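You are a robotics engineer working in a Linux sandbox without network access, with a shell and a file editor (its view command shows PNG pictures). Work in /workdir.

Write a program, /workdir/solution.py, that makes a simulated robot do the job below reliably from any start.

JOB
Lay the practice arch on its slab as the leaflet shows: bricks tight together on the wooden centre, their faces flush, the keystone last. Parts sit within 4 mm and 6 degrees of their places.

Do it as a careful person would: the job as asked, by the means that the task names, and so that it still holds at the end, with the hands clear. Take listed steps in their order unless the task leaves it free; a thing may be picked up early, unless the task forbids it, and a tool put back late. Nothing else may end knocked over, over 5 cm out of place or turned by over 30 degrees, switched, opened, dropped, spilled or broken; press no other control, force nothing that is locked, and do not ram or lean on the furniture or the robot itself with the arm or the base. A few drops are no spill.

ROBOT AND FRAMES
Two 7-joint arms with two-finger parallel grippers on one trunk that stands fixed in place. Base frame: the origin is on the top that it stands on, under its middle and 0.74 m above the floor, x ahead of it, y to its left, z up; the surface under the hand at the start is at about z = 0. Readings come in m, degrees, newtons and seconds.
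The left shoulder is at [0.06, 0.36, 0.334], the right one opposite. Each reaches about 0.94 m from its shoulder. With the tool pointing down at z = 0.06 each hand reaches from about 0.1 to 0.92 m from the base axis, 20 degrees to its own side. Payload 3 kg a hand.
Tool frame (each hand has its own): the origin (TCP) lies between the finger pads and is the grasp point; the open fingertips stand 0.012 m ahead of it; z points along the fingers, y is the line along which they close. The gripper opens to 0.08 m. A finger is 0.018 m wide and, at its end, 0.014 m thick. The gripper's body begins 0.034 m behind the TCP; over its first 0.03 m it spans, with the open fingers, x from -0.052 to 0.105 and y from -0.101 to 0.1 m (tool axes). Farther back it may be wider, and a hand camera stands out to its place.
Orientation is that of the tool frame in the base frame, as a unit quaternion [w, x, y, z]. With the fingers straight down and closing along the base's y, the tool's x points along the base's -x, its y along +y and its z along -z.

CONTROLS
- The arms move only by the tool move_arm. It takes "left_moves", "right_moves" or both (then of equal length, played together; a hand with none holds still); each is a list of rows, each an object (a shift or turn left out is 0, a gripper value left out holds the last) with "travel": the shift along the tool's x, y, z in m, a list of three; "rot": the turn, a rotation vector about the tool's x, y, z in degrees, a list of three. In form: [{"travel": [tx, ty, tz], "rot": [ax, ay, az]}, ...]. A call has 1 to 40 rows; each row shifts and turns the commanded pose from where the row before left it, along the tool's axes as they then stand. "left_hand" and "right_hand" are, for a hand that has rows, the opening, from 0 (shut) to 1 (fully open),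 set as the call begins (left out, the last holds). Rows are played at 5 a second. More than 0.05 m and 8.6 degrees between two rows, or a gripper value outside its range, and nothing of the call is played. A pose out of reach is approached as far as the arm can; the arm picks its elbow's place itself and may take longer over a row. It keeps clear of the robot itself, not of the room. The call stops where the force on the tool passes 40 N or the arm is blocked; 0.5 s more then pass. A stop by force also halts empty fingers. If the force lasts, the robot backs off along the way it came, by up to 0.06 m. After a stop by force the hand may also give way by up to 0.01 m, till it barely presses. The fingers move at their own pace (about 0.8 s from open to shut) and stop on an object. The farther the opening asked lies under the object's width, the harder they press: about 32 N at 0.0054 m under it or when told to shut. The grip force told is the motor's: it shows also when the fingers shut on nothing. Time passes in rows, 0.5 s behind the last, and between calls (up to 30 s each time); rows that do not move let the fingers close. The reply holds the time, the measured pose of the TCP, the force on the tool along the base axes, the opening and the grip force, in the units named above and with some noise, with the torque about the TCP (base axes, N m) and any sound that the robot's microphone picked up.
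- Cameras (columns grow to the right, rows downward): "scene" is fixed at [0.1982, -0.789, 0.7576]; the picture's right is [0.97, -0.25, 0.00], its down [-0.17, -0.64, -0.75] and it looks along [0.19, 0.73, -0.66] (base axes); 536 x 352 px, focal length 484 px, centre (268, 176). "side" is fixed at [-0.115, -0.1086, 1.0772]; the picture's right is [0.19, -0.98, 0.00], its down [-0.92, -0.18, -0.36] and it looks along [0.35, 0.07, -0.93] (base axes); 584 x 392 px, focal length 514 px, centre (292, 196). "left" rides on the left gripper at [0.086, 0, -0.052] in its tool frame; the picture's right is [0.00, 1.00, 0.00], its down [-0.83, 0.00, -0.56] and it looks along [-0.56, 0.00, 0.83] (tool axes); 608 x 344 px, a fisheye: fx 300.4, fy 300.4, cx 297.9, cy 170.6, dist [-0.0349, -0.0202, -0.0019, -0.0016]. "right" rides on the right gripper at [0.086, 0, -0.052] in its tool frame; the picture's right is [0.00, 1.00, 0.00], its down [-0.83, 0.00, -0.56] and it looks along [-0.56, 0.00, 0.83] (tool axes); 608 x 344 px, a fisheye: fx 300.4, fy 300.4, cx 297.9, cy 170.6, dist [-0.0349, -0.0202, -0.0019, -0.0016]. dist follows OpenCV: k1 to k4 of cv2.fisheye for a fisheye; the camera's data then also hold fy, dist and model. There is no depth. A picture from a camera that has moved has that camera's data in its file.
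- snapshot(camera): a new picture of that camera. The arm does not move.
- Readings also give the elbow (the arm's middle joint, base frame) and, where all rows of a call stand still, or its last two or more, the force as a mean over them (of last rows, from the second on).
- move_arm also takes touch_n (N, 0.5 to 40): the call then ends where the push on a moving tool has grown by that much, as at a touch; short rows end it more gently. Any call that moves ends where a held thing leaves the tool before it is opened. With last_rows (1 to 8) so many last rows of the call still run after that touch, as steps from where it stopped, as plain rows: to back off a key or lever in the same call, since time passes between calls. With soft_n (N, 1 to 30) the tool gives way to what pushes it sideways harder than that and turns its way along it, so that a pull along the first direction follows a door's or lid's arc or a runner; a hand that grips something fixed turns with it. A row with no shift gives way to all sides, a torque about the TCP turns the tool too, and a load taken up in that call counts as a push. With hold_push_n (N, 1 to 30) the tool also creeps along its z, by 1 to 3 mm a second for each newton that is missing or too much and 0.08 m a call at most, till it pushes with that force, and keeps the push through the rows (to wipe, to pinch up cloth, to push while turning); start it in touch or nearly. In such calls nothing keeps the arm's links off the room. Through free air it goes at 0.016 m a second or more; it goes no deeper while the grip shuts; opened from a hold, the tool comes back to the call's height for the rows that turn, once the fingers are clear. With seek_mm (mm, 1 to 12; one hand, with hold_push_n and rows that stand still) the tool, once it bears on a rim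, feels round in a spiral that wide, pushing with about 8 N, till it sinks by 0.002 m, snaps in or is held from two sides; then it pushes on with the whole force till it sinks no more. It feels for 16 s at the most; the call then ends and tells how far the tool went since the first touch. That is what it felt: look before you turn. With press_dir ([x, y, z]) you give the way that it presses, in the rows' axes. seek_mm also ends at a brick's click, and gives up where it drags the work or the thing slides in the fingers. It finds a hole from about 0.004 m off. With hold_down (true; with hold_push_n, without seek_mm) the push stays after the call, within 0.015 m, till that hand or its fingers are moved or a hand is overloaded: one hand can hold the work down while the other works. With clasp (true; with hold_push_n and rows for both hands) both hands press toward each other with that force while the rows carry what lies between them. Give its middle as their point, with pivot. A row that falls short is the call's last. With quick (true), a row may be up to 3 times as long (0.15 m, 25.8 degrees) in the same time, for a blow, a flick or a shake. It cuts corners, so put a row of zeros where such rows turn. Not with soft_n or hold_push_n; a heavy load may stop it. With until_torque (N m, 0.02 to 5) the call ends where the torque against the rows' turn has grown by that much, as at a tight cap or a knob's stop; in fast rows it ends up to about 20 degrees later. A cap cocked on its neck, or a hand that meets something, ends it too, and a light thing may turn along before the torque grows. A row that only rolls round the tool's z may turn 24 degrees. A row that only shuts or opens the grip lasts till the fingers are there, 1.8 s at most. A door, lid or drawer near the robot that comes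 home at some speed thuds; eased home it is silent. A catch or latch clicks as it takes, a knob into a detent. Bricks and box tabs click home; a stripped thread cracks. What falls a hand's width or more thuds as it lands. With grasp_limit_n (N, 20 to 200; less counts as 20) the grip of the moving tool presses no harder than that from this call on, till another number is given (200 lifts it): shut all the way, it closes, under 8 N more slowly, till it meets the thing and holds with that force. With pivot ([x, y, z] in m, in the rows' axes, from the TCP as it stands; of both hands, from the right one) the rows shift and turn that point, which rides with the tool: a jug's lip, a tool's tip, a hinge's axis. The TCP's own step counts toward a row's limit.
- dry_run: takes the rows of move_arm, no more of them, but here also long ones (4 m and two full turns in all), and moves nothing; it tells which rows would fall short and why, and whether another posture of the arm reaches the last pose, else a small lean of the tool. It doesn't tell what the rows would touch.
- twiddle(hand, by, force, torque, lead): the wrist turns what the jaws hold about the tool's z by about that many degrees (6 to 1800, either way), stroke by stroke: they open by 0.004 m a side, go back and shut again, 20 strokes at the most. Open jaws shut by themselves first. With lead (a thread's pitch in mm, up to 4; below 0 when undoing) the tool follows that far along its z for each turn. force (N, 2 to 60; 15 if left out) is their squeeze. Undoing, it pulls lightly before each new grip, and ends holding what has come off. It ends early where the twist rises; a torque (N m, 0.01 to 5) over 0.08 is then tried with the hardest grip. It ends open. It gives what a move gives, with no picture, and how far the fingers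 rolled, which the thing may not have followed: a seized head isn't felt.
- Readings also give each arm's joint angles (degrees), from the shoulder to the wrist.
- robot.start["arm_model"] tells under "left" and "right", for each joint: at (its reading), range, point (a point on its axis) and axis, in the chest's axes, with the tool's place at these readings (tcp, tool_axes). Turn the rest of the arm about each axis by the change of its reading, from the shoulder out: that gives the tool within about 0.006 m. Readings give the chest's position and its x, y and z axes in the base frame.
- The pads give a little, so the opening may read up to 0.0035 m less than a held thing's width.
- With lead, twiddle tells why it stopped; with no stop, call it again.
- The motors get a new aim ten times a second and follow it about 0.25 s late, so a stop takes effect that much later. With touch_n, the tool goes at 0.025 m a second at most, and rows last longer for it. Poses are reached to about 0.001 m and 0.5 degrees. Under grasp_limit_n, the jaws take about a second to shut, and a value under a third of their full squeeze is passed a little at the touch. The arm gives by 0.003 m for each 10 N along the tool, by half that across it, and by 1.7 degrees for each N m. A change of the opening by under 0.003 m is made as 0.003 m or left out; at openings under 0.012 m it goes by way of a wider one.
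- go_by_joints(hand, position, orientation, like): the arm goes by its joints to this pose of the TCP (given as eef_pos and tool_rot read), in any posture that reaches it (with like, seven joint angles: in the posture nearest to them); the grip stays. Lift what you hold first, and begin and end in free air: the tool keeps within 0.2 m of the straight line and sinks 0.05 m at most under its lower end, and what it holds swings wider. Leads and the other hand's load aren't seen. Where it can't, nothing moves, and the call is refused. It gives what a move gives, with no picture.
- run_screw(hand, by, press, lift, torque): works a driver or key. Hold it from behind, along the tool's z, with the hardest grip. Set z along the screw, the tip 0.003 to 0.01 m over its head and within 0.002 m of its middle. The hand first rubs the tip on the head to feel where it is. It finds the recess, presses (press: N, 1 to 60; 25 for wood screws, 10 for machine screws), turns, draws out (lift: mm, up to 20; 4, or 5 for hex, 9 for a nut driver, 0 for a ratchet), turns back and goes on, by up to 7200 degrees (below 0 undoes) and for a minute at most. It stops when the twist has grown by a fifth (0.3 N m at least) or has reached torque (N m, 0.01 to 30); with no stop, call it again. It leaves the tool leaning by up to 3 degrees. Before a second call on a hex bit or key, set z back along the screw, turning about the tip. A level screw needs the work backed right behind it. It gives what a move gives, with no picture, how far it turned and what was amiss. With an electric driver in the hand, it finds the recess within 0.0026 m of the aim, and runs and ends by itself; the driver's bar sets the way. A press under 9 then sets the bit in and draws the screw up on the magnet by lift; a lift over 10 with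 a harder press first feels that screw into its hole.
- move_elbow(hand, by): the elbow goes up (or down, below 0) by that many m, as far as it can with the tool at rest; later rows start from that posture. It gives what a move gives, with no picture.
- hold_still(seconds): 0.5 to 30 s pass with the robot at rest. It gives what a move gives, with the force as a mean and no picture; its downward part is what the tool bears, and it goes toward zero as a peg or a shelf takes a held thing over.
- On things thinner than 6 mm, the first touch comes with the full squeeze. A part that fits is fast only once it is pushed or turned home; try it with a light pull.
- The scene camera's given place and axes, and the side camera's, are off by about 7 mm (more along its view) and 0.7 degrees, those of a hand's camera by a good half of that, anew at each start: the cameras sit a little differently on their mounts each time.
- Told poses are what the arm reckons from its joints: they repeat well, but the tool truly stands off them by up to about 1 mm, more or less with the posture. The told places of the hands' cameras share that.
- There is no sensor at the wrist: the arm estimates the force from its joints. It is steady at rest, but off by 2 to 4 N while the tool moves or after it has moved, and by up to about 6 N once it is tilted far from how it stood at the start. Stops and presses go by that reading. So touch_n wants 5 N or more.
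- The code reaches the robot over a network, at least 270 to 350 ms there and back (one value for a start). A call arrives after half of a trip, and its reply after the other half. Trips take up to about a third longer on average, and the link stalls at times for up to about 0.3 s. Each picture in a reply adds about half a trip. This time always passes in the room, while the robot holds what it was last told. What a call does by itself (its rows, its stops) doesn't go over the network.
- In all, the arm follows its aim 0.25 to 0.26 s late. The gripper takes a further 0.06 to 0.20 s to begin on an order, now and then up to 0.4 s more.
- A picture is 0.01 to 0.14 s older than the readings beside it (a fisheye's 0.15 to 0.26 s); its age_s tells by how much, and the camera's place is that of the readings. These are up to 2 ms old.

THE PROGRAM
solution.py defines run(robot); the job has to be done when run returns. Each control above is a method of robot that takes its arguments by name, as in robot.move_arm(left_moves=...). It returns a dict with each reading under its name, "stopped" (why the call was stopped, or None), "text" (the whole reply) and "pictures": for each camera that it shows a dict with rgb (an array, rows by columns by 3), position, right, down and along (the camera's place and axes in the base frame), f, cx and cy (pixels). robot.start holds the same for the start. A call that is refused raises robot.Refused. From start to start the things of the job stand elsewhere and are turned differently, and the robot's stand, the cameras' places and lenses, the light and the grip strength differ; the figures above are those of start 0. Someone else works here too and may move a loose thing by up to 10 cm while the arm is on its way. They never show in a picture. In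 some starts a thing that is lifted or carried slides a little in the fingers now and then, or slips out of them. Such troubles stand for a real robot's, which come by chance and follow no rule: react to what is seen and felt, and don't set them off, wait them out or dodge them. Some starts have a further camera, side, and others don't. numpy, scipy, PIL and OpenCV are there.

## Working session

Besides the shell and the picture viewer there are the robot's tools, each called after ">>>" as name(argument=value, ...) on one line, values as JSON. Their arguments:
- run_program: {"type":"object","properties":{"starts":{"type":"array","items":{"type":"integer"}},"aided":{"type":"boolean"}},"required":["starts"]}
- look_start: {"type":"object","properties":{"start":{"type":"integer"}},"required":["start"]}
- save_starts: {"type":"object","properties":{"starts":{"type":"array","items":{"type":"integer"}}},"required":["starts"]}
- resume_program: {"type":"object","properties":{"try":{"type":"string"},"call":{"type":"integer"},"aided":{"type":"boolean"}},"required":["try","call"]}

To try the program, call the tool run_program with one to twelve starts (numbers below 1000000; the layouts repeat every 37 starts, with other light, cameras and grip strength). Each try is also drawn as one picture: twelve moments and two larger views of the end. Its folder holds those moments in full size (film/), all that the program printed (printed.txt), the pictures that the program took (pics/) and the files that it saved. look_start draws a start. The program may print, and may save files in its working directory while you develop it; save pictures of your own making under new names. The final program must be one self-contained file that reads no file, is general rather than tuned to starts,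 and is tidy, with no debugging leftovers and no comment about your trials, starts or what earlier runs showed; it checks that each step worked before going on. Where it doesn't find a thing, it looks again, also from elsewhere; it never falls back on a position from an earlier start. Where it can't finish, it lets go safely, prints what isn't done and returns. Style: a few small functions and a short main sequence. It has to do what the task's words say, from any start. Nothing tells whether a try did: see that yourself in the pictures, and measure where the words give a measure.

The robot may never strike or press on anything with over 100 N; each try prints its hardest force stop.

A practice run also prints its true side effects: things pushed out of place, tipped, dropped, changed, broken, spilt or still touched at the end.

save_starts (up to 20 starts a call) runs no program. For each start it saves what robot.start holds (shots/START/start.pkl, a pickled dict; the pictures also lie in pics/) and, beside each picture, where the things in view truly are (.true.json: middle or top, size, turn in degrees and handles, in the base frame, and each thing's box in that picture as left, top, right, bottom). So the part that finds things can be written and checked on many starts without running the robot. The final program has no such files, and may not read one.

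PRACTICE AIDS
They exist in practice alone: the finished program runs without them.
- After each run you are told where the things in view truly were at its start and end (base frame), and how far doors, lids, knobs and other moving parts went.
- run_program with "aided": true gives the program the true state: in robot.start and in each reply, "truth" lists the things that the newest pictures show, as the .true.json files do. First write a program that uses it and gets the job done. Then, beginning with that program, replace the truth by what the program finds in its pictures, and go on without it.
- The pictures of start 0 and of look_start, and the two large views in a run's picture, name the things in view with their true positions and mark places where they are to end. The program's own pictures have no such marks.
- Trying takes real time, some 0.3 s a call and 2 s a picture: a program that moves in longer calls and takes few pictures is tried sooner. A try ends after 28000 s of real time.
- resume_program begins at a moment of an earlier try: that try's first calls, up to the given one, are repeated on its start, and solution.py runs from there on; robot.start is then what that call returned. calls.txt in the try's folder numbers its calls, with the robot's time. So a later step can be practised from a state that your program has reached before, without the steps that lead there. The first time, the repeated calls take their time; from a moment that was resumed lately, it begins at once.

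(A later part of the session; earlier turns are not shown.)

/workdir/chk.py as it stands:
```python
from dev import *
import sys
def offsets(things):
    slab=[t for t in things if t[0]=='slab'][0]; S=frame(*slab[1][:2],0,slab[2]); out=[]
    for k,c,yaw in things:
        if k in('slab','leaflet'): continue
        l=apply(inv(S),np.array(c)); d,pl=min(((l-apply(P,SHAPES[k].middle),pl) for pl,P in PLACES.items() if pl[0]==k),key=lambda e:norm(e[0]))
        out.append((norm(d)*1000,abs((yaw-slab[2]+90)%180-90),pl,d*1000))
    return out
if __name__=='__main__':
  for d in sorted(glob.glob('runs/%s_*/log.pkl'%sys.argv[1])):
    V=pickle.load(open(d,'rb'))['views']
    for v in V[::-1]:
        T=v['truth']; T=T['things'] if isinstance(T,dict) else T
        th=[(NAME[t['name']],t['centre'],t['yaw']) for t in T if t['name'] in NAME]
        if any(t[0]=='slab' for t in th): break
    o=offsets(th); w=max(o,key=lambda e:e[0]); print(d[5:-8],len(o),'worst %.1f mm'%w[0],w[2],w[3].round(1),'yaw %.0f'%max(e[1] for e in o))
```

>>> run_program(starts=[161,150,171,168,170,173,175,176,179,153,164,165])

```text
start 161: the program ran to its end; ended at 959 s after 556 calls; force stops 0; side effects: none; picture: runs/031_start161/film.png
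truly, at the start (base frame, m): arch slab middle [0.22, 0.109, 0.045], turned -1.0 degrees; arch centre middle [0.485, -0.066, 0.034], turned -81.0 degrees; pier brick middle [0.503, 0.263, 0.017], turned -180.0 degrees; skewback middle [0.459, 0.158, 0.019], turned 96.0 degrees; pier brick middle [0.505, -0.34, 0.017], turned 136.0 degrees; skewback middle [0.327, -0.023, 0.019], turned 23.0 degrees; arch brick middle [0.255, -0.121, 0.028], turned -172.0 degrees; arch brick middle [0.24, 0.302, 0.028], turned 83.0 degrees; arch brick middle [0.371, 0.264, 0.028], turned -161.0 degrees; arch brick middle [0.102, -0.159, 0.028], turned 161.0 degrees; arch brick middle [0.231, -0.408, 0.028], turned 116.0 degrees; arch brick middle [0.262, -0.273, 0.028], turned 40.0 degrees; keystone middle [0.409, -0.197, 0.036], turned -142.0 degrees; leaflet middle [0.647, -0.021, 0.133], turned -89.0 degrees; filling collar middle [0.377, 0.41, 0.01], turned 0.0 degrees; wing nut middle [0.372, 0.505, 0.012], turned -10.0 degrees
truly, at the end (base frame, m): arch slab middle [0.22, 0.109, 0.045], turned -1.0 degrees; arch centre middle [0.219, 0.108, 0.061], turned 179.0 degrees; pier brick middle [0.098, 0.112, 0.044], turned 179.0 degrees; skewback middle [0.341, 0.105, 0.08], turned -1.0 degrees; pier brick middle [0.342, 0.105, 0.044], turned -1.0 degrees; skewback middle [0.098, 0.111, 0.08], turned 179.0 degrees; arch brick middle [0.282, 0.107, 0.107], turned 179.0 degrees; arch brick middle [0.187, 0.107, 0.118], turned 179.0 degrees; arch brick middle [0.309, 0.107, 0.09], turned -1.0 degrees; arch brick middle [0.25, 0.107, 0.118], turned -1.0 degrees; arch brick middle [0.13, 0.11, 0.091], turned 179.0 degrees; arch brick middle [0.157, 0.11, 0.108], turned -1.0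 degrees; keystone middle [0.218, 0.108, 0.13], turned 179.0 degrees; mould wall middle [0.467, 0.59, 0.025], turned 91.0 degrees; leaflet middle [0.641, 0.715, 0.133], turned -90.0 degrees; wing nut middle [0.372, 0.505, 0.012], turned -10.0 degrees
the brick has slipped from the fingers
The arch is laid.

start 150: the program ran to its end; ended at 1335 s after 708 calls; force stops 0; side effects: none; picture: runs/031_start150/film.png
truly, at the start (base frame, m): arch slab middle [0.352, -0.032, 0.045], turned -91.0 degrees; arch centre middle [0.465, -0.028, 0.034], turned -83.0 degrees; pier brick middle [0.421, 0.258, 0.017], turned -49.0 degrees; skewback middle [0.188, 0.274, 0.019], turned 51.0 degrees; pier brick middle [0.142, -0.218, 0.017], turned 157.0 degrees; skewback middle [0.475, -0.201, 0.019], turned 26.0 degrees; arch brick middle [0.336, 0.21, 0.028], turned -15.0 degrees; arch brick middle [0.45, 0.155, 0.028], turned -9.0 degrees; arch brick middle [0.208, 0.023, 0.028], turned 110.0 degrees; arch brick middle [0.214, -0.072, 0.028], turned 51.0 degrees; arch brick middle [0.382, -0.445, 0.028], turned -64.0 degrees; arch brick middle [0.31, -0.364, 0.028], turned 105.0 degrees; keystone middle [0.659, -0.206, 0.036], turned -59.0 degrees; filling collar middle [0.377, 0.41, 0.01], turned 0.0 degrees; leaflet middle [0.63, 0.083, 0.133], turned -90.0 degrees; wing nut middle [0.372, 0.505, 0.012], turned -10.0 degrees
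truly, at the end (base frame, m): arch slab middle [0.352, -0.032, 0.045], turned -91.0 degrees; arch centre middle [0.352, -0.032, 0.061], turned -91.0 degrees; pier brick middle [0.35, -0.153, 0.044], turned -91.0 degrees; skewback middle [0.353, 0.09, 0.08], turned 89.0 degrees; pier brick middle [0.352, 0.09, 0.044], turned 89.0 degrees; skewback middle [0.35, -0.152, 0.08], turned -91.0 degrees; arch brick middle [0.352, 0.001, 0.118], turned -91.0 degrees; arch brick middle [0.353, 0.031, 0.107], turned -91.0 degrees; arch brick middle [0.351, -0.062, 0.119], turned 89.0 degrees; arch brick middle [0.35, -0.121, 0.091], turned 89.0 degrees; arch brick middle [0.354, 0.058, 0.09], turned -91.0 degrees; arch brick middle [0.35, -0.094, 0.108], turned 89.0 degrees; keystone middle [0.351, -0.031, 0.13], turned 89.0 degrees; mould wall middle [0.467, 0.59, 0.025], turned 91.0 degrees; leaflet middle [0.641, 0.715, 0.133], turned -90.0 degrees; wing nut middle [0.372, 0.505, 0.012], turned -10.0 degrees
The arch is laid.

start 171: the program ran to its end; ended at 1123 s after 644 calls; force stops 0; side effects: none; picture: runs/031_start171/film.png
truly, at the start (base frame, m): arch slab middle [0.362, -0.525, 0.045], turned -90.0 degrees; arch centre middle [0.18, -0.524, 0.034], turned 47.0 degrees; pier brick middle [0.445, -0.287, 0.017], turned -163.0 degrees; skewback middle [0.228, -0.187, 0.019], turned -151.0 degrees; pier brick middle [0.139, -0.837, 0.017], turned 98.0 degrees; skewback middle [0.473, -0.857, 0.019], turned 164.0 degrees; arch brick middle [0.475, -0.447, 0.028], turned -98.0 degrees; arch brick middle [0.237, -0.4, 0.028], turned -81.0 degrees; arch brick middle [0.396, -0.202, 0.028], turned -7.0 degrees; arch brick middle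 [0.486, -0.723, 0.028], turned 69.0 degrees; arch brick middle [0.164, -0.66, 0.028], turned 178.0 degrees; arch brick middle [0.408, -0.76, 0.028], turned -173.0 degrees; keystone middle [0.242, -0.706, 0.036], turned -148.0 degrees; mould wall middle [0.467, 0.09, 0.025], turned 92.0 degrees; filling collar middle [0.377, -0.09, 0.01], turned 0.0 degrees; wing nut middle [0.372, 0.005, 0.012], turned -10.0 degrees
truly, at the end (base frame, m): arch slab middle [0.361, -0.525, 0.045], turned -89.0 degrees; arch centre middle [0.361, -0.525, 0.061], turned 90.0 degrees; pier brick middle [0.36, -0.405, 0.044], turned 90.0 degrees; skewback middle [0.36, -0.404, 0.08], turned 91.0 degrees; pier brick middle [0.362, -0.646, 0.044], turned -89.0 degrees; skewback middle [0.362, -0.647, 0.08], turned -89.0 degrees; arch brick middle [0.362, -0.557, 0.118], turned 91.0 degrees; arch brick middle [0.362, -0.494, 0.119], turned 91.0 degrees; arch brick middle [0.361, -0.436, 0.091], turned -89.0 degrees; arch brick middle [0.362, -0.615, 0.09], turned -89.0 degrees; arch brick middle [0.362, -0.463, 0.108], turned 91.0 degrees; arch brick middle [0.362, -0.588, 0.107], turned 91.0 degrees; keystone middle [0.363, -0.526, 0.13], turned -89.0 degrees; leaflet middle [0.632, -0.527, 0.133], turned -91.0 degrees; cell cover middle [0.464, 0.515, 0.02], turned -93.0 degrees; cell cover middle [0.372, 0.518, 0.02], turned -89.0 degrees
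the right arm finds no way
the brick has slipped from the fingers
the brick is no longer where it was
The arch is laid.

start 168: the program ran to its end; ended at 1164 s after 655 calls; force stops 0; side effects: none; picture: runs/031_start168/film.png
truly, at the start (base frame, m): arch slab middle [0.347, -0.188, 0.045], turned -91.0 degrees; arch centre middle [0.463, -0.196, 0.034], turned -79.0 degrees; pier brick middle [0.163, 0.084, 0.017], turned -18.0 degrees; skewback middle [0.461, 0.076, 0.019], turned -59.0 degrees; pier brick middle [0.448, -0.372, 0.017], turned -91.0 degrees; skewback middle [0.148, -0.492, 0.019], turned 177.0 degrees; arch brick middle [0.164, -0.17, 0.028], turned -28.0 degrees; arch brick middle [0.152, -0.04, 0.028], turned -108.0 degrees; arch brick middle [0.279, 0.043, 0.028], turned 60.0 degrees; arch brick middle [0.395, -0.577, 0.028], turned -10.0 degrees; arch brick middle [0.23, -0.372, 0.028], turned -46.0 degrees; arch brick middle [0.535, -0.536, 0.028], turned 107.0 degrees; keystone middle [0.22, -0.268, 0.036], turned -179.0 degrees; leaflet middle [0.618, -0.198, 0.133], turned -90.0 degrees; filling collar middle [0.377, 0.21, 0.01], turned 0.0 degrees
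truly, at the end (base frame, m): arch slab middle [0.347, -0.188, 0.045], turned -91.0 degrees; arch centre middle [0.347, -0.187, 0.061], turned -91.0 degrees; pier brick middle [0.349, -0.067, 0.044], turned 88.0 degrees; skewback middle [0.344, -0.309, 0.08], turned -92.0 degrees; pier brick middle [0.345, -0.309, 0.044], turned -92.0 degrees; skewback middle [0.349, -0.067, 0.08], turned 88.0 degrees; arch brick middle [0.346, -0.219, 0.118], turned 88.0 degrees; arch brick middle [0.345, -0.276, 0.09], turned 88.0 degrees; arch brick middle [0.345, -0.25, 0.107], turned 89.0 degrees; arch brick middle [0.348, -0.125, 0.108], turned 89.0 degrees; arch brick middle [0.347, -0.155, 0.118], turned 89.0 degrees; arch brick middle [0.349, -0.098, 0.091], turned 89.0 degrees; keystone middle [0.347, -0.187, 0.13], turned 89.0 degrees; leaflet middle [0.641, 0.515, 0.133], turned -90.0 degrees; mould wall middle [0.459, 0.64, 0.025], turned -89.0 degrees; mould wall middle [0.467, 0.39, 0.025], turned 91.0 degrees
the centre is no longer where it was
The arch is laid.

start 170: the program ran to its end; ended at 2376 s after 1260 calls; force stops 0; side effects: none; picture: runs/031_start170/film.png
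truly, at the start (base frame, m): arch slab middle [0.314, 0.178, 0.045], turned -88.0 degrees; arch centre middle [0.427, 0.117, 0.034], turned -90.0 degrees; pier brick middle [0.259, 0.454, 0.017], turned 92.0 degrees; skewback middle [-0.005, 0.225, 0.019], turned -72.0 degrees; pier brick middle [0.308, -0.088, 0.017], turned 134.0 degrees; skewback middle [0.267, -0.208, 0.019], turned -98.0 degrees; arch brick middle [0.097, 0.17, 0.028], turned 34.0 degrees; arch brick middle [0.18, 0.144, 0.028], turned 45.0 degrees; arch brick middle [0.2, 0.244, 0.028], turned 140.0 degrees; arch brick middle [0.426, -0.2, 0.028], turned 90.0 degrees; arch brick middle [0.079, 0.066, 0.028], turned -163.0 degrees; arch brick middle [0.178, -0.127, 0.028], turned 0.0 degrees; keystone middle [0.408, -0.044, 0.036], turned -97.0 degrees; leaflet middle [0.567, 0.152, 0.133], turned -89.0 degrees; filling collar middle [0.327, 0.56, 0.01], turned 0.0 degrees; wing nut middle [0.322, 0.655, 0.012], turned -10.0 degrees
truly, at the end (base frame, m): arch slab middle [0.314, 0.178, 0.045], turned -88.0 degrees; arch centre middle [0.315, 0.178, 0.061], turned -88.0 degrees; pier brick middle [0.309, 0.299, 0.044], turned 92.0 degrees; skewback middle [0.31, 0.299, 0.08], turned 92.0 degrees; pier brick middle [0.319, 0.057, 0.044], turned -88.0 degrees; skewback middle [0.319, 0.057, 0.08], turned -88.0 degrees; arch brick middle [0.316, 0.115, 0.108], turned -88.0 degrees; arch brick middle [0.313, 0.24, 0.107], turned 92.0 degrees; arch brick middle [0.188, 0.312, 0.016], turned 72.0 degrees; arch brick middle [0.311, 0.267, 0.09], turned 92.0 degrees; arch brick middle [0.313, 0.21, 0.118], turned 92.0 degrees; arch brick middle [0.318, 0.089, 0.091], turned 91.0 degrees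; keystone middle [0.408, -0.044, 0.036], turned -97.0 degrees; filling collar middle [0.327, 0.56, 0.01], turned 0.0 degrees; mould wall middle [0.417, 0.74, 0.025], turned 92.0 degrees; wing nut middle [0.322, 0.655, 0.012], turned -10.0 degrees
the pier is not held as planned
the left arm was held up on its way
the skewback is not held as planned
the skewback did not get down to the table
the skewback did not get down to the table
the skewback is not seen in the fingers
the brick has slipped from the fingers
Not laid: brick +1, keystone +0

start 173: the program ran to its end; ended at 1562 s after 846 calls; force stops 0; side effects: none; picture: runs/031_start173/film.png
truly, at the start (base frame, m): arch slab middle [0.386, -0.199, 0.045], turned -92.0 degrees; arch centre middle [0.496, -0.331, 0.034], turned 88.0 degrees; pier brick middle [0.505, 0.053, 0.017], turned 37.0 degrees; skewback middle [0.337, 0.111, 0.019], turned 131.0 degrees; pier brick middle [0.471, -0.475, 0.017], turned 1.0 degrees; skewback middle [0.329, -0.481, 0.019], turned -108.0 degrees; arch brick middle [0.173, -0.057, 0.028], turned 80.0 degrees; arch brick middle [0.117, -0.196, 0.028], turned -34.0 degrees; arch brick middle [0.278, -0.064, 0.028], turned -37.0 degrees; arch brick middle [0.241, -0.151, 0.028], turned 110.0 degrees; arch brick middle [0.46, -0.547, 0.028], turned -6.0 degrees; arch brick middle [0.19, -0.502, 0.028], turned 176.0 degrees; keystone middle [0.229, -0.287, 0.036], turned -80.0 degrees; leaflet middle [0.641, -0.225, 0.133], turned -90.0 degrees
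truly, at the end (base frame, m): arch slab middle [0.386, -0.199, 0.045], turned -92.0 degrees; arch centre middle [0.386, -0.199, 0.061], turned 88.0 degrees; pier brick middle [0.39, -0.077, 0.044], turned 88.0 degrees; skewback middle [0.391, -0.077, 0.08], turned 88.0 degrees; pier brick middle [0.383, -0.32, 0.044], turned -92.0 degrees; skewback middle [0.382, -0.319, 0.08], turned -92.0 degrees; arch brick middle [0.389, -0.136, 0.107], turned 88.0 degrees; arch brick middle [0.388, -0.166, 0.118], turned -92.0 degrees; arch brick middle [0.384, -0.288, 0.091], turned 88.0 degrees; arch brick middle [0.384, -0.261, 0.108], turned 88.0 degrees; arch brick middle [0.39, -0.11, 0.09], turned -92.0 degrees; arch brick middle [0.385, -0.23, 0.119], turned -92.0 degrees; keystone middle [0.387, -0.198, 0.13], turned -92.0 degrees; leaflet middle [0.641, 0.515, 0.133], turned -90.0 degrees; mould wall middle [0.459, 0.64, 0.025], turned -88.0 degrees; mould wall middle [0.467, 0.39, 0.025], turned 92.0 degrees
the pier has slipped from the fingers
the skewback has slipped from the fingers
the skewback has slipped from the fingers
the skewback is not seen in the fingers
the brick has slipped from the fingers
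The arch is laid.

start 175: the program ran to its end; ended at 1070 s after 597 calls; force stops 0; side effects: none; picture: runs/031_start175/film.png
truly, at the start (base frame, m): arch slab middle [0.362, -0.3, 0.045], turned -90.0 degrees; arch centre middle [0.471, -0.342, 0.034], turned -89.0 degrees; pier brick middle [0.23, -0.11, 0.017], turned 47.0 degrees; skewback middle [0.162, -0.238, 0.019], turned 85.0 degrees; pier brick middle [0.527, -0.697, 0.017], turned 14.0 degrees; skewback middle [0.39, -0.566, 0.019], turned 60.0 degrees; arch brick middle [0.461, -0.197, 0.028], turned 93.0 degrees; arch brick middle [0.238, -0.314, 0.028], turned -110.0 degrees; arch brick middle [0.13, 0.005, 0.028], turned -42.0 degrees; arch brick middle [0.273, -0.73, 0.028], turned 61.0 degrees; arch brick middle [0.389, -0.702, 0.028], turned 178.0 degrees; arch brick middle [0.136, -0.52, 0.028], turned -48.0 degrees; keystone middle [0.258, -0.523, 0.036], turned -114.0 degrees; leaflet middle [0.616, -0.292, 0.133], turned -90.0 degrees; filling collar middle [0.377, 0.11, 0.01], turned 0.0 degrees; wing nut middle [0.372, 0.205, 0.012], turned -10.0 degrees
truly, at the end (base frame, m): arch slab middle [0.362, -0.3, 0.045], turned -90.0 degrees; arch centre middle [0.361, -0.3, 0.061], turned -90.0 degrees; pier brick middle [0.362, -0.179, 0.044], turned 90.0 degrees; skewback middle [0.36, -0.422, 0.08], turned -90.0 degrees; pier brick middle [0.362, -0.421, 0.044], turned -91.0 degrees; skewback middle [0.362, -0.179, 0.08], turned 90.0 degrees; arch brick middle [0.361, -0.332, 0.118], turned 89.0 degrees; arch brick middle [0.361, -0.268, 0.118], turned -90.0 degrees; arch brick middle [0.362, -0.238, 0.107], turned -90.0 degrees; arch brick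 middle [0.361, -0.211, 0.09], turned 90.0 degrees; arch brick middle [0.361, -0.39, 0.09], turned -90.0 degrees; arch brick middle [0.359, -0.363, 0.107], turned 90.0 degrees; keystone middle [0.36, -0.299, 0.13], turned 90.0 degrees; mould wall middle [0.459, 0.54, 0.025], turned -88.0 degrees; leaflet middle [0.641, 0.415, 0.133], turned -90.0 degrees; cell cover middle [0.375, 0.625, 0.02], turned -85.0 degrees
the brick is not seen in the fingers
The arch is laid.

start 176: the program ran to its end; ended at 879 s after 499 calls; force stops 0; side effects: none; picture: runs/031_start176/film.png
truly, at the start (base frame, m): arch slab middle [0.342, -0.034, 0.045], turned -86.0 degrees; arch centre middle [0.459, -0.014, 0.034], turned -89.0 degrees; pier brick middle [0.387, 0.265, 0.017], turned -130.0 degrees; skewback middle [0.269, 0.235, 0.019], turned -171.0 degrees; pier brick middle [0.533, -0.29, 0.017], turned -107.0 degrees; skewback middle [0.377, -0.33, 0.019], turned -96.0 degrees; arch brick middle [0.129, -0.007, 0.028], turned 73.0 degrees; arch brick middle [0.172, 0.059, 0.028], turned 9.0 degrees; arch brick middle [0.293, 0.33, 0.028], turned -52.0 degrees; arch brick middle [0.193, -0.169, 0.028], turned 57.0 degrees; arch brick middle [0.198, -0.077, 0.028], turned 118.0 degrees; arch brick middle [0.544, -0.185, 0.028], turned -110.0 degrees; keystone middle [0.233, -0.332, 0.036], turned 17.0 degrees; leaflet middle [0.637, 0.075, 0.133], turned -93.0 degrees
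truly, at the end (base frame, m): arch slab middle [0.342, -0.034, 0.045], turned -86.0 degrees; arch centre middle [0.342, -0.033, 0.061], turned -86.0 degrees; pier brick middle [0.333, 0.088, 0.044], turned 93.0 degrees; skewback middle [0.335, 0.088, 0.08], turned 93.0 degrees; pier brick middle [0.35, -0.155, 0.044], turned -86.0 degrees; skewback middle [0.35, -0.155, 0.08], turned -86.0 degrees; arch brick middle [0.344, -0.066, 0.118], turned 94.0 degrees; arch brick middle [0.339, 0.029, 0.107], turned -87.0 degrees; arch brick middle [0.337, 0.056, 0.09], turned -87.0 degrees; arch brick middle [0.348, -0.123, 0.09], turned 94.0 degrees; arch brick middle [0.346, -0.096, 0.107], turned -86.0 degrees; arch brick middle [0.34, -0.002, 0.119], turned -86.0 degrees; keystone middle [0.342, -0.034, 0.13], turned 94.0 degrees; mould wall middle [0.467, 0.59, 0.025], turned 92.0 degrees; leaflet middle [0.641, 0.715, 0.133], turned -90.0 degrees; wing nut middle [0.372, 0.505, 0.012], turned -10.0 degrees
The arch is laid.

start 179: the program ran to its end; ended at 861 s after 502 calls; force stops 0; side effects: none; picture: runs/031_start179/film.png
truly, at the start (base frame, m): arch slab middle [0.35, -0.025, 0.045], turned -88.0 degrees; arch centre middle [0.461, -0.08, 0.034], turned -91.0 degrees; pier brick middle [0.298, 0.278, 0.017], turned 62.0 degrees; skewback middle [0.159, 0.032, 0.019], turned 30.0 degrees; pier brick middle [0.478, -0.388, 0.017], turned -38.0 degrees; skewback middle [0.349, -0.389, 0.019], turned 92.0 degrees; arch brick middle [0.245, -0.118, 0.028], turned 82.0 degrees; arch brick middle [0.197, 0.22, 0.028], turned 93.0 degrees; arch brick middle [0.1, 0.17, 0.028], turned 122.0 degrees; arch brick middle [0.345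, -0.285, 0.028], turned 10.0 degrees; arch brick middle [0.27, -0.324, 0.028], turned -145.0 degrees; arch brick middle [0.475, -0.203, 0.028], turned -67.0 degrees; keystone middle [0.486, 0.096, 0.036], turned -89.0 degrees; leaflet middle [0.641, 0.015, 0.133], turned -87.0 degrees; filling collar middle [0.377, 0.41, 0.01], turned 0.0 degrees
truly, at the end (base frame, m): arch slab middle [0.35, -0.025, 0.045], turned -88.0 degrees; arch centre middle [0.35, -0.025, 0.061], turned -88.0 degrees; pier brick middle [0.355, -0.146, 0.044], turned -87.0 degrees; skewback middle [0.345, 0.096, 0.08], turned 92.0 degrees; pier brick middle [0.344, 0.096, 0.044], turned 92.0 degrees; skewback middle [0.356, -0.146, 0.08], turned -87.0 degrees; arch brick middle [0.351, -0.057, 0.118], turned -87.0 degrees; arch brick middle [0.347, 0.064, 0.09], turned 92.0 degrees; arch brick middle [0.347, 0.037, 0.107], turned 92.0 degrees; arch brick middle [0.349, 0.007, 0.118], turned 93.0 degrees; arch brick middle [0.353, -0.088, 0.107], turned -87.0 degrees; arch brick middle [0.354, -0.115, 0.09], turned -87.0 degrees; keystone middle [0.351, -0.025, 0.13], turned -87.0 degrees; mould wall middle [0.467, 0.59, 0.025], turned 92.0 degrees; leaflet middle [0.641, 0.715, 0.133], turned -90.0 degrees; wing nut middle [0.372, 0.505, 0.012], turned -10.0 degrees
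The arch is laid.

start 153: the program ran to its end; ended at 2053 s after 1076 calls; force stops 0; side effects: none; picture: runs/031_start153/film.png
truly, at the start (base frame, m): arch slab middle [0.344, -0.052, 0.045], turned -89.0 degrees; arch centre middle [0.464, -0.036, 0.034], turned -98.0 degrees; pier brick middle [0.401, 0.205, 0.017], turned 147.0 degrees; skewback middle [0.077, 0.188, 0.019], turned -37.0 degrees; pier brick middle [0.459, -0.348, 0.017], turned -90.0 degrees; skewback middle [0.215, -0.407, 0.019], turned 67.0 degrees; arch brick middle [0.201, 0.127, 0.028], turned 151.0 degrees; arch brick middle [0.173, -0.099, 0.028], turned -17.0 degrees; arch brick middle [0.268, 0.266, 0.028], turned 170.0 degrees; arch brick middle [0.364, -0.373, 0.028], turned 82.0 degrees; arch brick middle [0.243, -0.124, 0.028], turned 179.0 degrees; arch brick middle [0.202, -0.23, 0.028], turned 178.0 degrees; keystone middle [0.269, -0.277, 0.036], turned -162.0 degrees; leaflet middle [0.622, -0.087, 0.133], turned -87.0 degrees
truly, at the end (base frame, m): arch slab middle [0.344, -0.052, 0.045], turned -89.0 degrees; arch centre middle [0.345, -0.051, 0.061], turned -89.0 degrees; pier brick middle [0.343, 0.07, 0.044], turned 91.0 degrees; skewback middle [0.344, 0.069, 0.08], turned 90.0 degrees; pier brick middle [0.346, -0.174, 0.044], turned -89.0 degrees; skewback middle [0.345, -0.174, 0.08], turned -90.0 degrees; arch brick middle [0.345, -0.019, 0.118], turned 90.0 degrees; arch brick middle [0.346, -0.084, 0.118], turned 91.0 degrees; arch brick middle [0.344, 0.038, 0.091], turned 90.0 degrees; arch brick middle [0.345, -0.141, 0.09], turned 90.0 degrees; arch brick middle [0.345, -0.114, 0.107], turned 91.0 degrees;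 arch brick middle [0.344, 0.011, 0.108], turned 90.0 degrees; keystone middle [0.345, -0.051, 0.13], turned -90.0 degrees; mould wall middle [0.467, 0.59, 0.025], turned 92.0 degrees; leaflet middle [0.641, 0.715, 0.133], turned -90.0 degrees; wing nut middle [0.372, 0.505, 0.012], turned -10.0 degrees
the skewback has slipped from the fingers
the hand did not get to the skewback
the skewback has slipped from the fingers
the skewback has slipped from the fingers
the brick has slipped from the fingers
the brick has slipped from the fingers
the brick has slipped from the fingers
The arch is laid.

start 164: the program ran to its end; ended at 937 s after 554 calls; force stops 0; side effects: none; picture: runs/031_start164/film.png
truly, at the start (base frame, m): arch slab middle [0.362, 0.025, 0.045], turned -90.0 degrees; arch centre middle [0.148, -0.163, 0.034], turned 120.0 degrees; pier brick middle [0.226, 0.319, 0.017], turned -114.0 degrees; skewback middle [0.375, 0.297, 0.019], turned 118.0 degrees; pier brick middle [0.266, -0.281, 0.017], turned -73.0 degrees; skewback middle [0.482, -0.137, 0.019], turned 171.0 degrees; arch brick middle [0.492, 0.084, 0.028], turned 111.0 degrees; arch brick middle [0.232, 0.13, 0.028], turned 101.0 degrees; arch brick middle [0.12, 0.073, 0.028], turned 93.0 degrees; arch brick middle [0.395, -0.189, 0.028], turned 84.0 degrees; arch brick middle [0.361, -0.319, 0.028], turned -119.0 degrees; arch brick middle [0.464, -0.237, 0.028], turned -155.0 degrees; keystone middle [0.465, -0.035, 0.036], turned 47.0 degrees; leaflet middle [0.646, 0.009, 0.133], turned -88.0 degrees; filling collar middle [0.377, 0.46, 0.01], turned 0.0 degrees; wing nut middle [0.372, 0.555, 0.012], turned -10.0 degrees
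truly, at the end (base frame, m): arch slab middle [0.362, 0.025, 0.045], turned -90.0 degrees; arch centre middle [0.362, 0.026, 0.061], turned -90.0 degrees; pier brick middle [0.362, -0.096, 0.044], turned -90.0 degrees; skewback middle [0.362, -0.095, 0.08], turned -90.0 degrees; pier brick middle [0.361, 0.147, 0.044], turned 90.0 degrees; skewback middle [0.362, 0.146, 0.08], turned 90.0 degrees; arch brick middle [0.361, 0.058, 0.118], turned -90.0 degrees; arch brick middle [0.362, -0.007, 0.118], turned 90.0 degrees; arch brick middle [0.362, 0.115, 0.091], turned -90.0 degrees; arch brick middle [0.362, 0.088, 0.108], turned 90.0 degrees; arch brick middle [0.362, -0.037, 0.107], turned -90.0 degrees; arch brick middle [0.362, -0.064, 0.09], turned -90.0 degrees; keystone middle [0.362, 0.025, 0.13], turned 90.0 degrees; mould wall middle [0.467, 0.64, 0.025], turned 92.0 degrees; wing nut middle [0.372, 0.555, 0.012], turned -10.0 degrees; filling collar middle [0.377, 0.46, 0.01], turned 0.0 degrees
The arch is laid.

start 165: the program ran to its end; ended at 1008 s after 570 calls; force stops 0; side effects: none; picture: runs/031_start165/film.png
truly, at the start (base frame, m): arch slab middle [0.318, 0.022, 0.045], turned 90.0 degrees; arch centre middle [0.423, 0.075, 0.034], turned -84.0 degrees; pier brick middle [0.54, 0.382, 0.017], turned -14.0 degrees; skewback middle [0.207, 0.326, 0.019], turned -96.0 degrees; pier brick middle [0.179, -0.048, 0.017], turned 104.0 degrees; skewback middle [0.305, -0.265, 0.019], turned 73.0 degrees; arch brick middle [0.052, 0.126, 0.028], turned 114.0 degrees; arch brick middle [0.28, 0.253, 0.028], turned -47.0 degrees; arch brick middle [0.426, 0.315, 0.028], turned 66.0 degrees; arch brick middle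 [0.162, 0.078, 0.028], turned -110.0 degrees; arch brick middle [0.387, -0.226, 0.028], turned 62.0 degrees; arch brick middle [0.205, -0.235, 0.028], turned -29.0 degrees; keystone middle [0.197, -0.161, 0.036], turned 15.0 degrees; leaflet middle [0.573, 0.032, 0.133], turned -90.0 degrees; filling collar middle [0.327, 0.51, 0.01], turned 0.0 degrees; mould wall middle [0.417, 0.69, 0.025], turned 91.0 degrees
truly, at the end (base frame, m): arch slab middle [0.318, 0.022, 0.045], turned 90.0 degrees; arch centre middle [0.317, 0.021, 0.061], turned -90.0 degrees; pier brick middle [0.316, 0.144, 0.044], turned 90.0 degrees; skewback middle [0.316, 0.144, 0.08], turned 90.0 degrees; pier brick middle [0.318, -0.099, 0.044], turned -89.0 degrees; skewback middle [0.317, -0.099, 0.08], turned -89.0 degrees; arch brick middle [0.317, 0.053, 0.118], turned 91.0 degrees; arch brick middle [0.316, 0.085, 0.107], turned -90.0 degrees; arch brick middle [0.317, -0.041, 0.108], turned 91.0 degrees; arch brick middle [0.316, 0.111, 0.09], turned 90.0 degrees; arch brick middle [0.318, -0.068, 0.091], turned -89.0 degrees; arch brick middle [0.317, -0.011, 0.118], turned 90.0 degrees; keystone middle [0.317, 0.021, 0.13], turned -90.0 degrees; mould wall middle [0.417, 0.69, 0.025], turned 91.0 degrees; filling collar middle [0.327, 0.51, 0.01], turned 0.0 degrees; wing nut middle [0.322, 0.605, 0.012], turned -10.0 degrees
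the centre is no longer where it was
The arch is laid.
```

```bash
cd /workdir; md5sum solution.py; python chk.py 031 2>&1 | tail -30; python seq.py 031_start170 2>&1 | tail -n +1 | wc; ls runs/031_start170/pics | tail -5; cat seq.py
```

```text
b76131f346c78502511a2fa6b3105a7f  solution.py
    224    1792   10382
981_right.png
984_right.json
984_right.png
989_right.json
989_right.png
import sys,glob,json,re,numpy as np
d='runs/'+sys.argv[1]; C=[l.split() for l in open(d+'/calls.txt')]
P=sorted(glob.glob(d+'/pics/*.json')); P=[p for p in P if not p.split('/')[-1].startswith('000') and 'true' not in p]
k=0; line=''; last=0
a,b=(int(sys.argv[2]),int(sys.argv[3])) if len(sys.argv)>2 else (0,9999)
for c in C:
    n,t,name=int(c[0]),float(c[1]),c[3]
    if name=='snapshot':
        j=json.load(open(P[k])); 
        if a<=n<=b: print(line,'| c%d %.0fs'%(n,t),P[k].split('/')[-1][:-5],np.round(j['position'],2).tolist())
        k+=1; line=''
    elif name!='hold_still': line+=name[0].upper()+('(%.0f)'%(t-last) if t-last>8 else '')
    last=t
```

View /workdir/runs/031_start170/film.png

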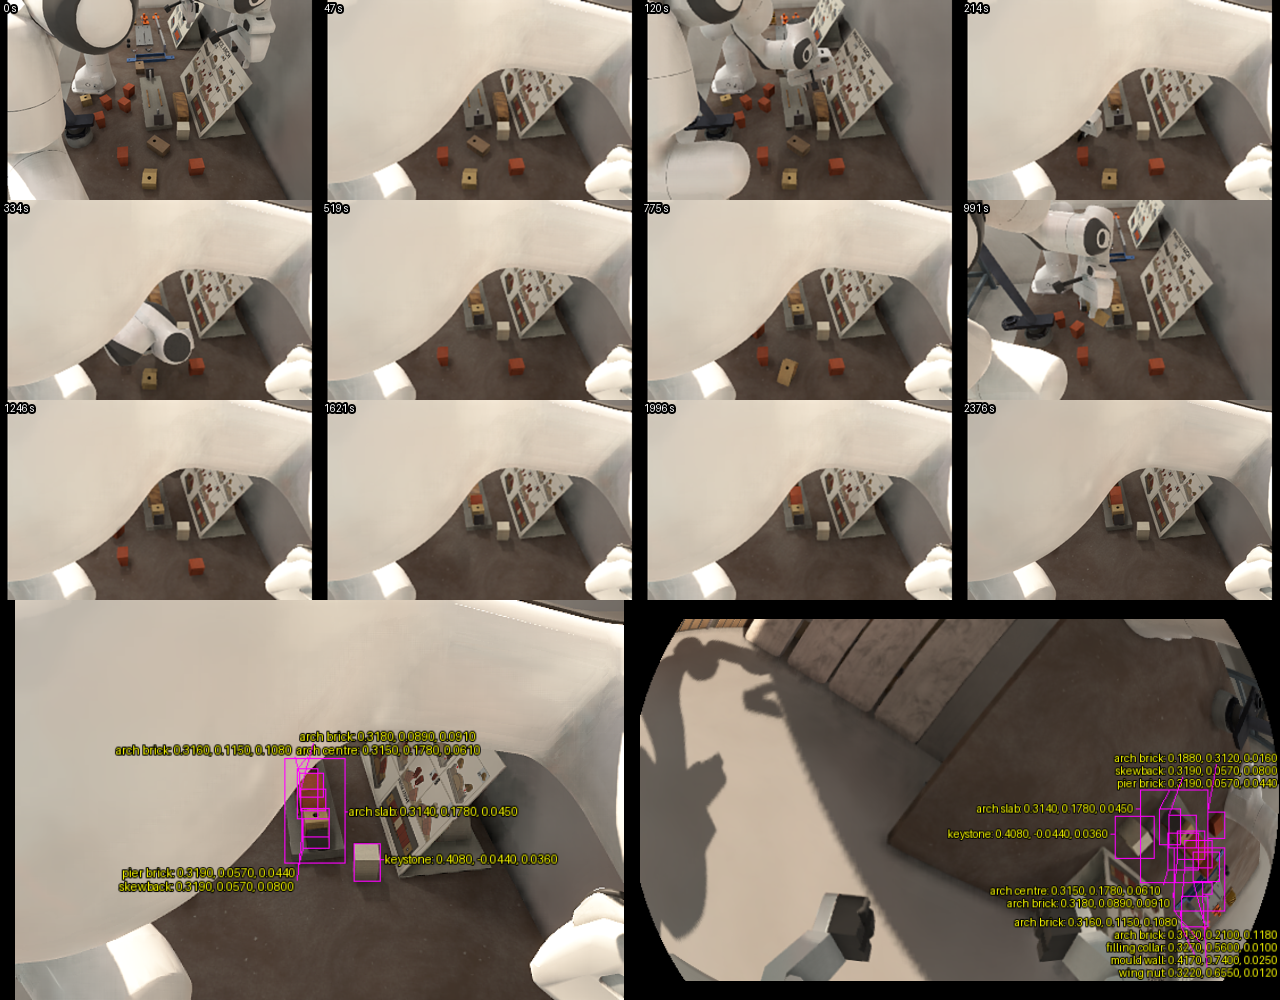

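```bash
cd /workdir; python seq.py 031_start170 | tail -125; cat chk.py | head -30
```

```text
GG | c548 1033s 265_right [0.31, 0.37, 0.2]
GGGGGG | c556 1049s 274_right [0.31, 0.34, 0.23]
MGGMMMGG | c566 1071s 287_left [0.28, -0.13, 0.18]
GGG | c571 1079s 290_left [0.28, -0.13, 0.12]
GG | c575 1084s 295_left [0.28, -0.13, 0.13]
G(31)G | c579 1119s 300_left [0.49, 0.29, 0.22]
GG | c583 1124s 305_left [0.32, 0.13, 0.18]
GG | c587 1130s 308_left [0.32, 0.13, 0.18]
MGGGGG | c595 1149s 315_left [0.32, 0.13, 0.24]
M | c598 1155s 320_left [0.39, 0.58, 0.45]
MMM | c603 1163s 324_left [0.39, 0.58, 0.4]
GGG | c608 1172s 330_left [0.37, 0.36, 0.45]
MMM | c613 1180s 334_left [0.39, 0.15, 0.4]
MGGG | c619 1194s 340_left [0.39, 0.11, 0.45]
M | c622 1200s 348_right [0.39, -0.52, 0.45]
MMM | c627 1208s 352_right [0.39, -0.52, 0.4]
GGGG | c633 1219s 357_right [0.37, -0.3, 0.45]
MMM | c638 1227s 361_right [0.39, -0.09, 0.4]
M(19)GGG | c644 1254s 366_right [0.39, -0.05, 0.45]
M | c647 1259s 375_right [0.16, 0.07, 0.17]
MMM | c652 1267s 378_right [0.16, 0.08, 0.11]
GGGGG | c659 1279s 383_right [0.15, 0.09, 0.12]
MMM | c664 1288s 389_right [0.22, 0.08, 0.12]
MGGGGGGGG | c675 1311s 394_right [0.23, 0.1, 0.17]
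M | c678 1316s 409_left [0.03, 0.18, 0.2]
MMM | c683 1324s 412_left [0.01, 0.21, 0.15]
GMMMMMMMMMMMMMMMMG | c703 1355s 417_left [-0.0, 0.24, 0.12]
MMM | c708 1363s 426_left [0.31, 0.29, 0.33]
MGGG | c714 1372s 430_left [0.15, 0.16, 0.33]
M | c717 1377s 434_left [0.18, 0.11, 0.33]
MMM | c722 1385s 439_left [0.26, -0.14, 0.17]
GGGGG | c729 1399s 452_left [0.42, 0.51, 0.45]
GGG | c734 1411s 456_left [0.42, 0.51, 0.4]
M | c737 1414s 460_left [0.4, 0.29, 0.45]
MMMMM | c744 1424s 464_left [0.42, 0.08, 0.4]
MGGGGGGGGGG | c757 1453s 468_left [0.42, 0.04, 0.45]
M | c760 1458s 477_right [0.42, -0.59, 0.45]
MMM | c765 1466s 481_right [0.42, -0.59, 0.4]
GGG | c770 1474s 485_right [0.4, -0.37, 0.45]
GGGG | c776 1484s 489_right [0.42, -0.16, 0.4]
M | c779 1489s 494_right [0.42, -0.12, 0.45]
MMMM | c785 1497s 499_right [0.32, -0.09, 0.33]
MGGGGGG | c794 1514s 503_right [0.15, -0.12, 0.33]
M | c797 1520s 507_right [0.37, -0.25, 0.33]
MMM | c802 1527s 515_left [0.29, -0.14, 0.21]
GGGGGG | c810 1542s 518_left [0.29, -0.13, 0.15]
GGGGGGGGGG | c822 1568s 524_left [0.3, -0.12, 0.16]
M | c825 1574s 529_left [0.28, -0.27, 0.08]
MMMM | c831 1582s 534_left [0.28, -0.32, 0.12]
MGGGGGGGGG | c843 1606s 550_right [0.33, -0.01, 0.12]
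M | c846 1611s 553_right [0.32, -0.04, 0.07]
MMM | c851 1619s 558_right [0.32, -0.06, 0.08]
GGG | c856 1626s 565_right [0.26, -0.21, 0.18]
GGG | c861 1636s 571_right [0.32, -0.09, 0.33]
M | c864 1641s 576_right [0.15, -0.12, 0.33]
MMMM | c870 1650s 580_right [0.37, -0.25, 0.33]
MGGGGGGGG | c881 1672s 588_right [0.26, -0.11, 0.18]
M | c884 1678s 594_right [0.37, -0.04, 0.33]
MMM | c889 1686s 598_right [0.15, -0.02, 0.33]
GG | c893 1692s 602_right [0.37, -0.15, 0.33]
GGGG | c899 1701s 611_right [0.34, -0.19, 0.18]
M | c902 1706s 621_right [0.37, 0.01, 0.33]
MMMM | c908 1715s 626_right [0.2, -0.02, 0.33]
MGGGGG | c916 1729s 630_right [0.29, -0.23, 0.33]
M | c919 1734s 635_right [0.33, -0.06, 0.33]
MMM | c924 1742s 639_right [0.24, -0.12, 0.33]
GGMMMMMMMMMMGG | c940 1766s 643_right [0.34, -0.32, 0.33]
GGG | c945 1774s 651_left [0.31, -0.04, 0.21]
M | c948 1779s 654_left [0.32, -0.03, 0.15]
MMMM | c954 1787s 659_left [0.32, -0.02, 0.17]
MGGG | c960 1796s 664_left [0.43, -0.24, 0.08]
M | c963 1802s 670_left [0.48, -0.26, 0.12]
MMMMMGGGGGG | c977 1826s 676_left [0.16, -0.17, 0.12]
GG | c981 1831s 679_left [0.2, -0.17, 0.07]
GG | c985 1836s 684_left [0.22, -0.17, 0.08]
G(31)GGGGG | c993 1879s 690_left [0.27, 0.45, 0.18]
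GGG | c998 1886s 695_left [0.35, 0.49, 0.18]
GG | c1002 1892s 702_left [0.26, 0.49, 0.22]
GG | c1006 1898s 705_left [0.23, 0.48, 0.17]
GGG | c1011 1906s 710_left [0.21, 0.47, 0.19]
GGGGGGGGMMMM | c1025 1930s 717_left [0.28, -0.08, 0.18]
GG | c1029 1937s 722_left [0.31, -0.09, 0.22]
GG | c1033 1943s 733_right [0.22, -0.0, 0.11]
GG | c1037 1948s 737_right [0.24, -0.04, 0.06]
GG | c1041 1956s 742_right [0.25, -0.06, 0.08]
G(12)GGGGG | c1049 1981s 763_right [0.24, -0.2, 0.18]
GG | c1053 1988s 768_right [0.32, -0.22, 0.19]
GGG | c1058 1998s 774_right [0.25, -0.2, 0.2]
GG | c1062 2003s 777_right [0.22, -0.19, 0.15]
GGG | c1067 2011s 783_right [0.2, -0.18, 0.17]
GGGGGG | c1075 2024s 790_right [0.11, 0.17, 0.22]
GG | c1079 2031s 795_right [0.31, 0.36, 0.22]
GGG | c1084 2042s 798_right [0.31, 0.36, 0.21]
GG | c1088 2047s 805_right [0.31, 0.3, 0.26]
GGG | c1093 2055s 818_left [0.28, -0.12, 0.18]
G(16)GGGGG | c1101 2084s 822_left [0.28, -0.13, 0.12]
GGG | c1106 2094s 827_left [0.27, -0.13, 0.13]
GG | c1110 2100s 832_left [0.49, 0.29, 0.22]
GG | c1114 2105s 838_left [0.32, 0.09, 0.24]
GGGGG | c1121 2116s 841_left [0.32, 0.12, 0.2]
GGGGGGGGGGGG | c1135 2144s 847_left [0.32, 0.08, 0.27]
GGG | c1140 2152s 856_right [0.42, -0.34, 0.15]
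GG | c1144 2158s 859_right [0.43, -0.31, 0.09]
GG | c1148 2163s 864_right [0.43, -0.3, 0.1]
GGG | c1153 2172s 873_right [0.11, 0.17, 0.22]
G(12)GGGGG | c1161 2197s 885_right [0.31, 0.25, 0.22]
GG | c1165 2204s 888_right [0.31, 0.21, 0.18]
GG | c1169 2210s 894_right [0.31, 0.23, 0.27]
GG | c1173 2215s 906_left [0.24, -0.07, 0.18]
GGG | c1178 2224s 909_left [0.23, -0.06, 0.12]
GGGGGG | c1186 2238s 914_left [0.22, -0.05, 0.13]
GG | c1190 2245s 920_left [0.5, 0.08, 0.22]
GG | c1194 2251s 925_left [0.31, 0.15, 0.25]
GG | c1198 2256s 928_left [0.31, 0.17, 0.2]
GG | c1202 2264s 934_left [0.31, 0.15, 0.29]
G(13)GGGGG | c1210 2289s 945_right [0.1, 0.07, 0.18]
GG | c1214 2296s 948_right [0.11, 0.08, 0.12]
GG | c1218 2302s 953_right [0.11, 0.08, 0.13]
GG | c1222 2308s 957_right [0.11, 0.17, 0.22]
GGG | c1227 2316s 963_right [0.32, 0.21, 0.25]
GGGGGG | c1235 2330s 966_right [0.32, 0.18, 0.21]
GGG | c1240 2338s 973_right [0.31, 0.21, 0.29]
GG | c1244 2344s 981_right [0.2, 0.1, 0.16]
GG | c1248 2349s 984_right [0.18, 0.1, 0.1]
GGG | c1253 2358s 989_right [0.17, 0.09, 0.12]
from dev import *
import sys
def offsets(things):
    slab=[t for t in things if t[0]=='slab'][0]; S=frame(*slab[1][:2],0,slab[2]); out=[]
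    for k,c,yaw in things:
        if k in('slab','leaflet'): continue
        l=apply(inv(S),np.array(c)); d,pl=min(((l-apply(P,SHAPES[k].middle),pl) for pl,P in PLACES.items() if pl[0]==k),key=lambda e:norm(e[0]))
        out.append((norm(d)*1000,abs((yaw-slab[2]+90)%180-90),pl,d*1000))
    return out
if __name__=='__main__':
  for d in sorted(glob.glob('runs/%s_*/log.pkl'%sys.argv[1])):
    V=pickle.load(open(d,'rb'))['views']
    for v in V[::-1]:
        T=v['truth']; T=T['things'] if isinstance(T,dict) else T
        th=[(NAME[t['name']],t['centre'],t['yaw']) for t in T if t['name'] in NAME]
        if any(t[0]=='slab' for t in th): break
    o=offsets(th); w=max(o,key=lambda e:e[0]); print(d[5:-8],len(o),'worst %.1f mm'%w[0],w[2],w[3].round(1),'yaw %.0f'%max(e[1] for e in o))
```

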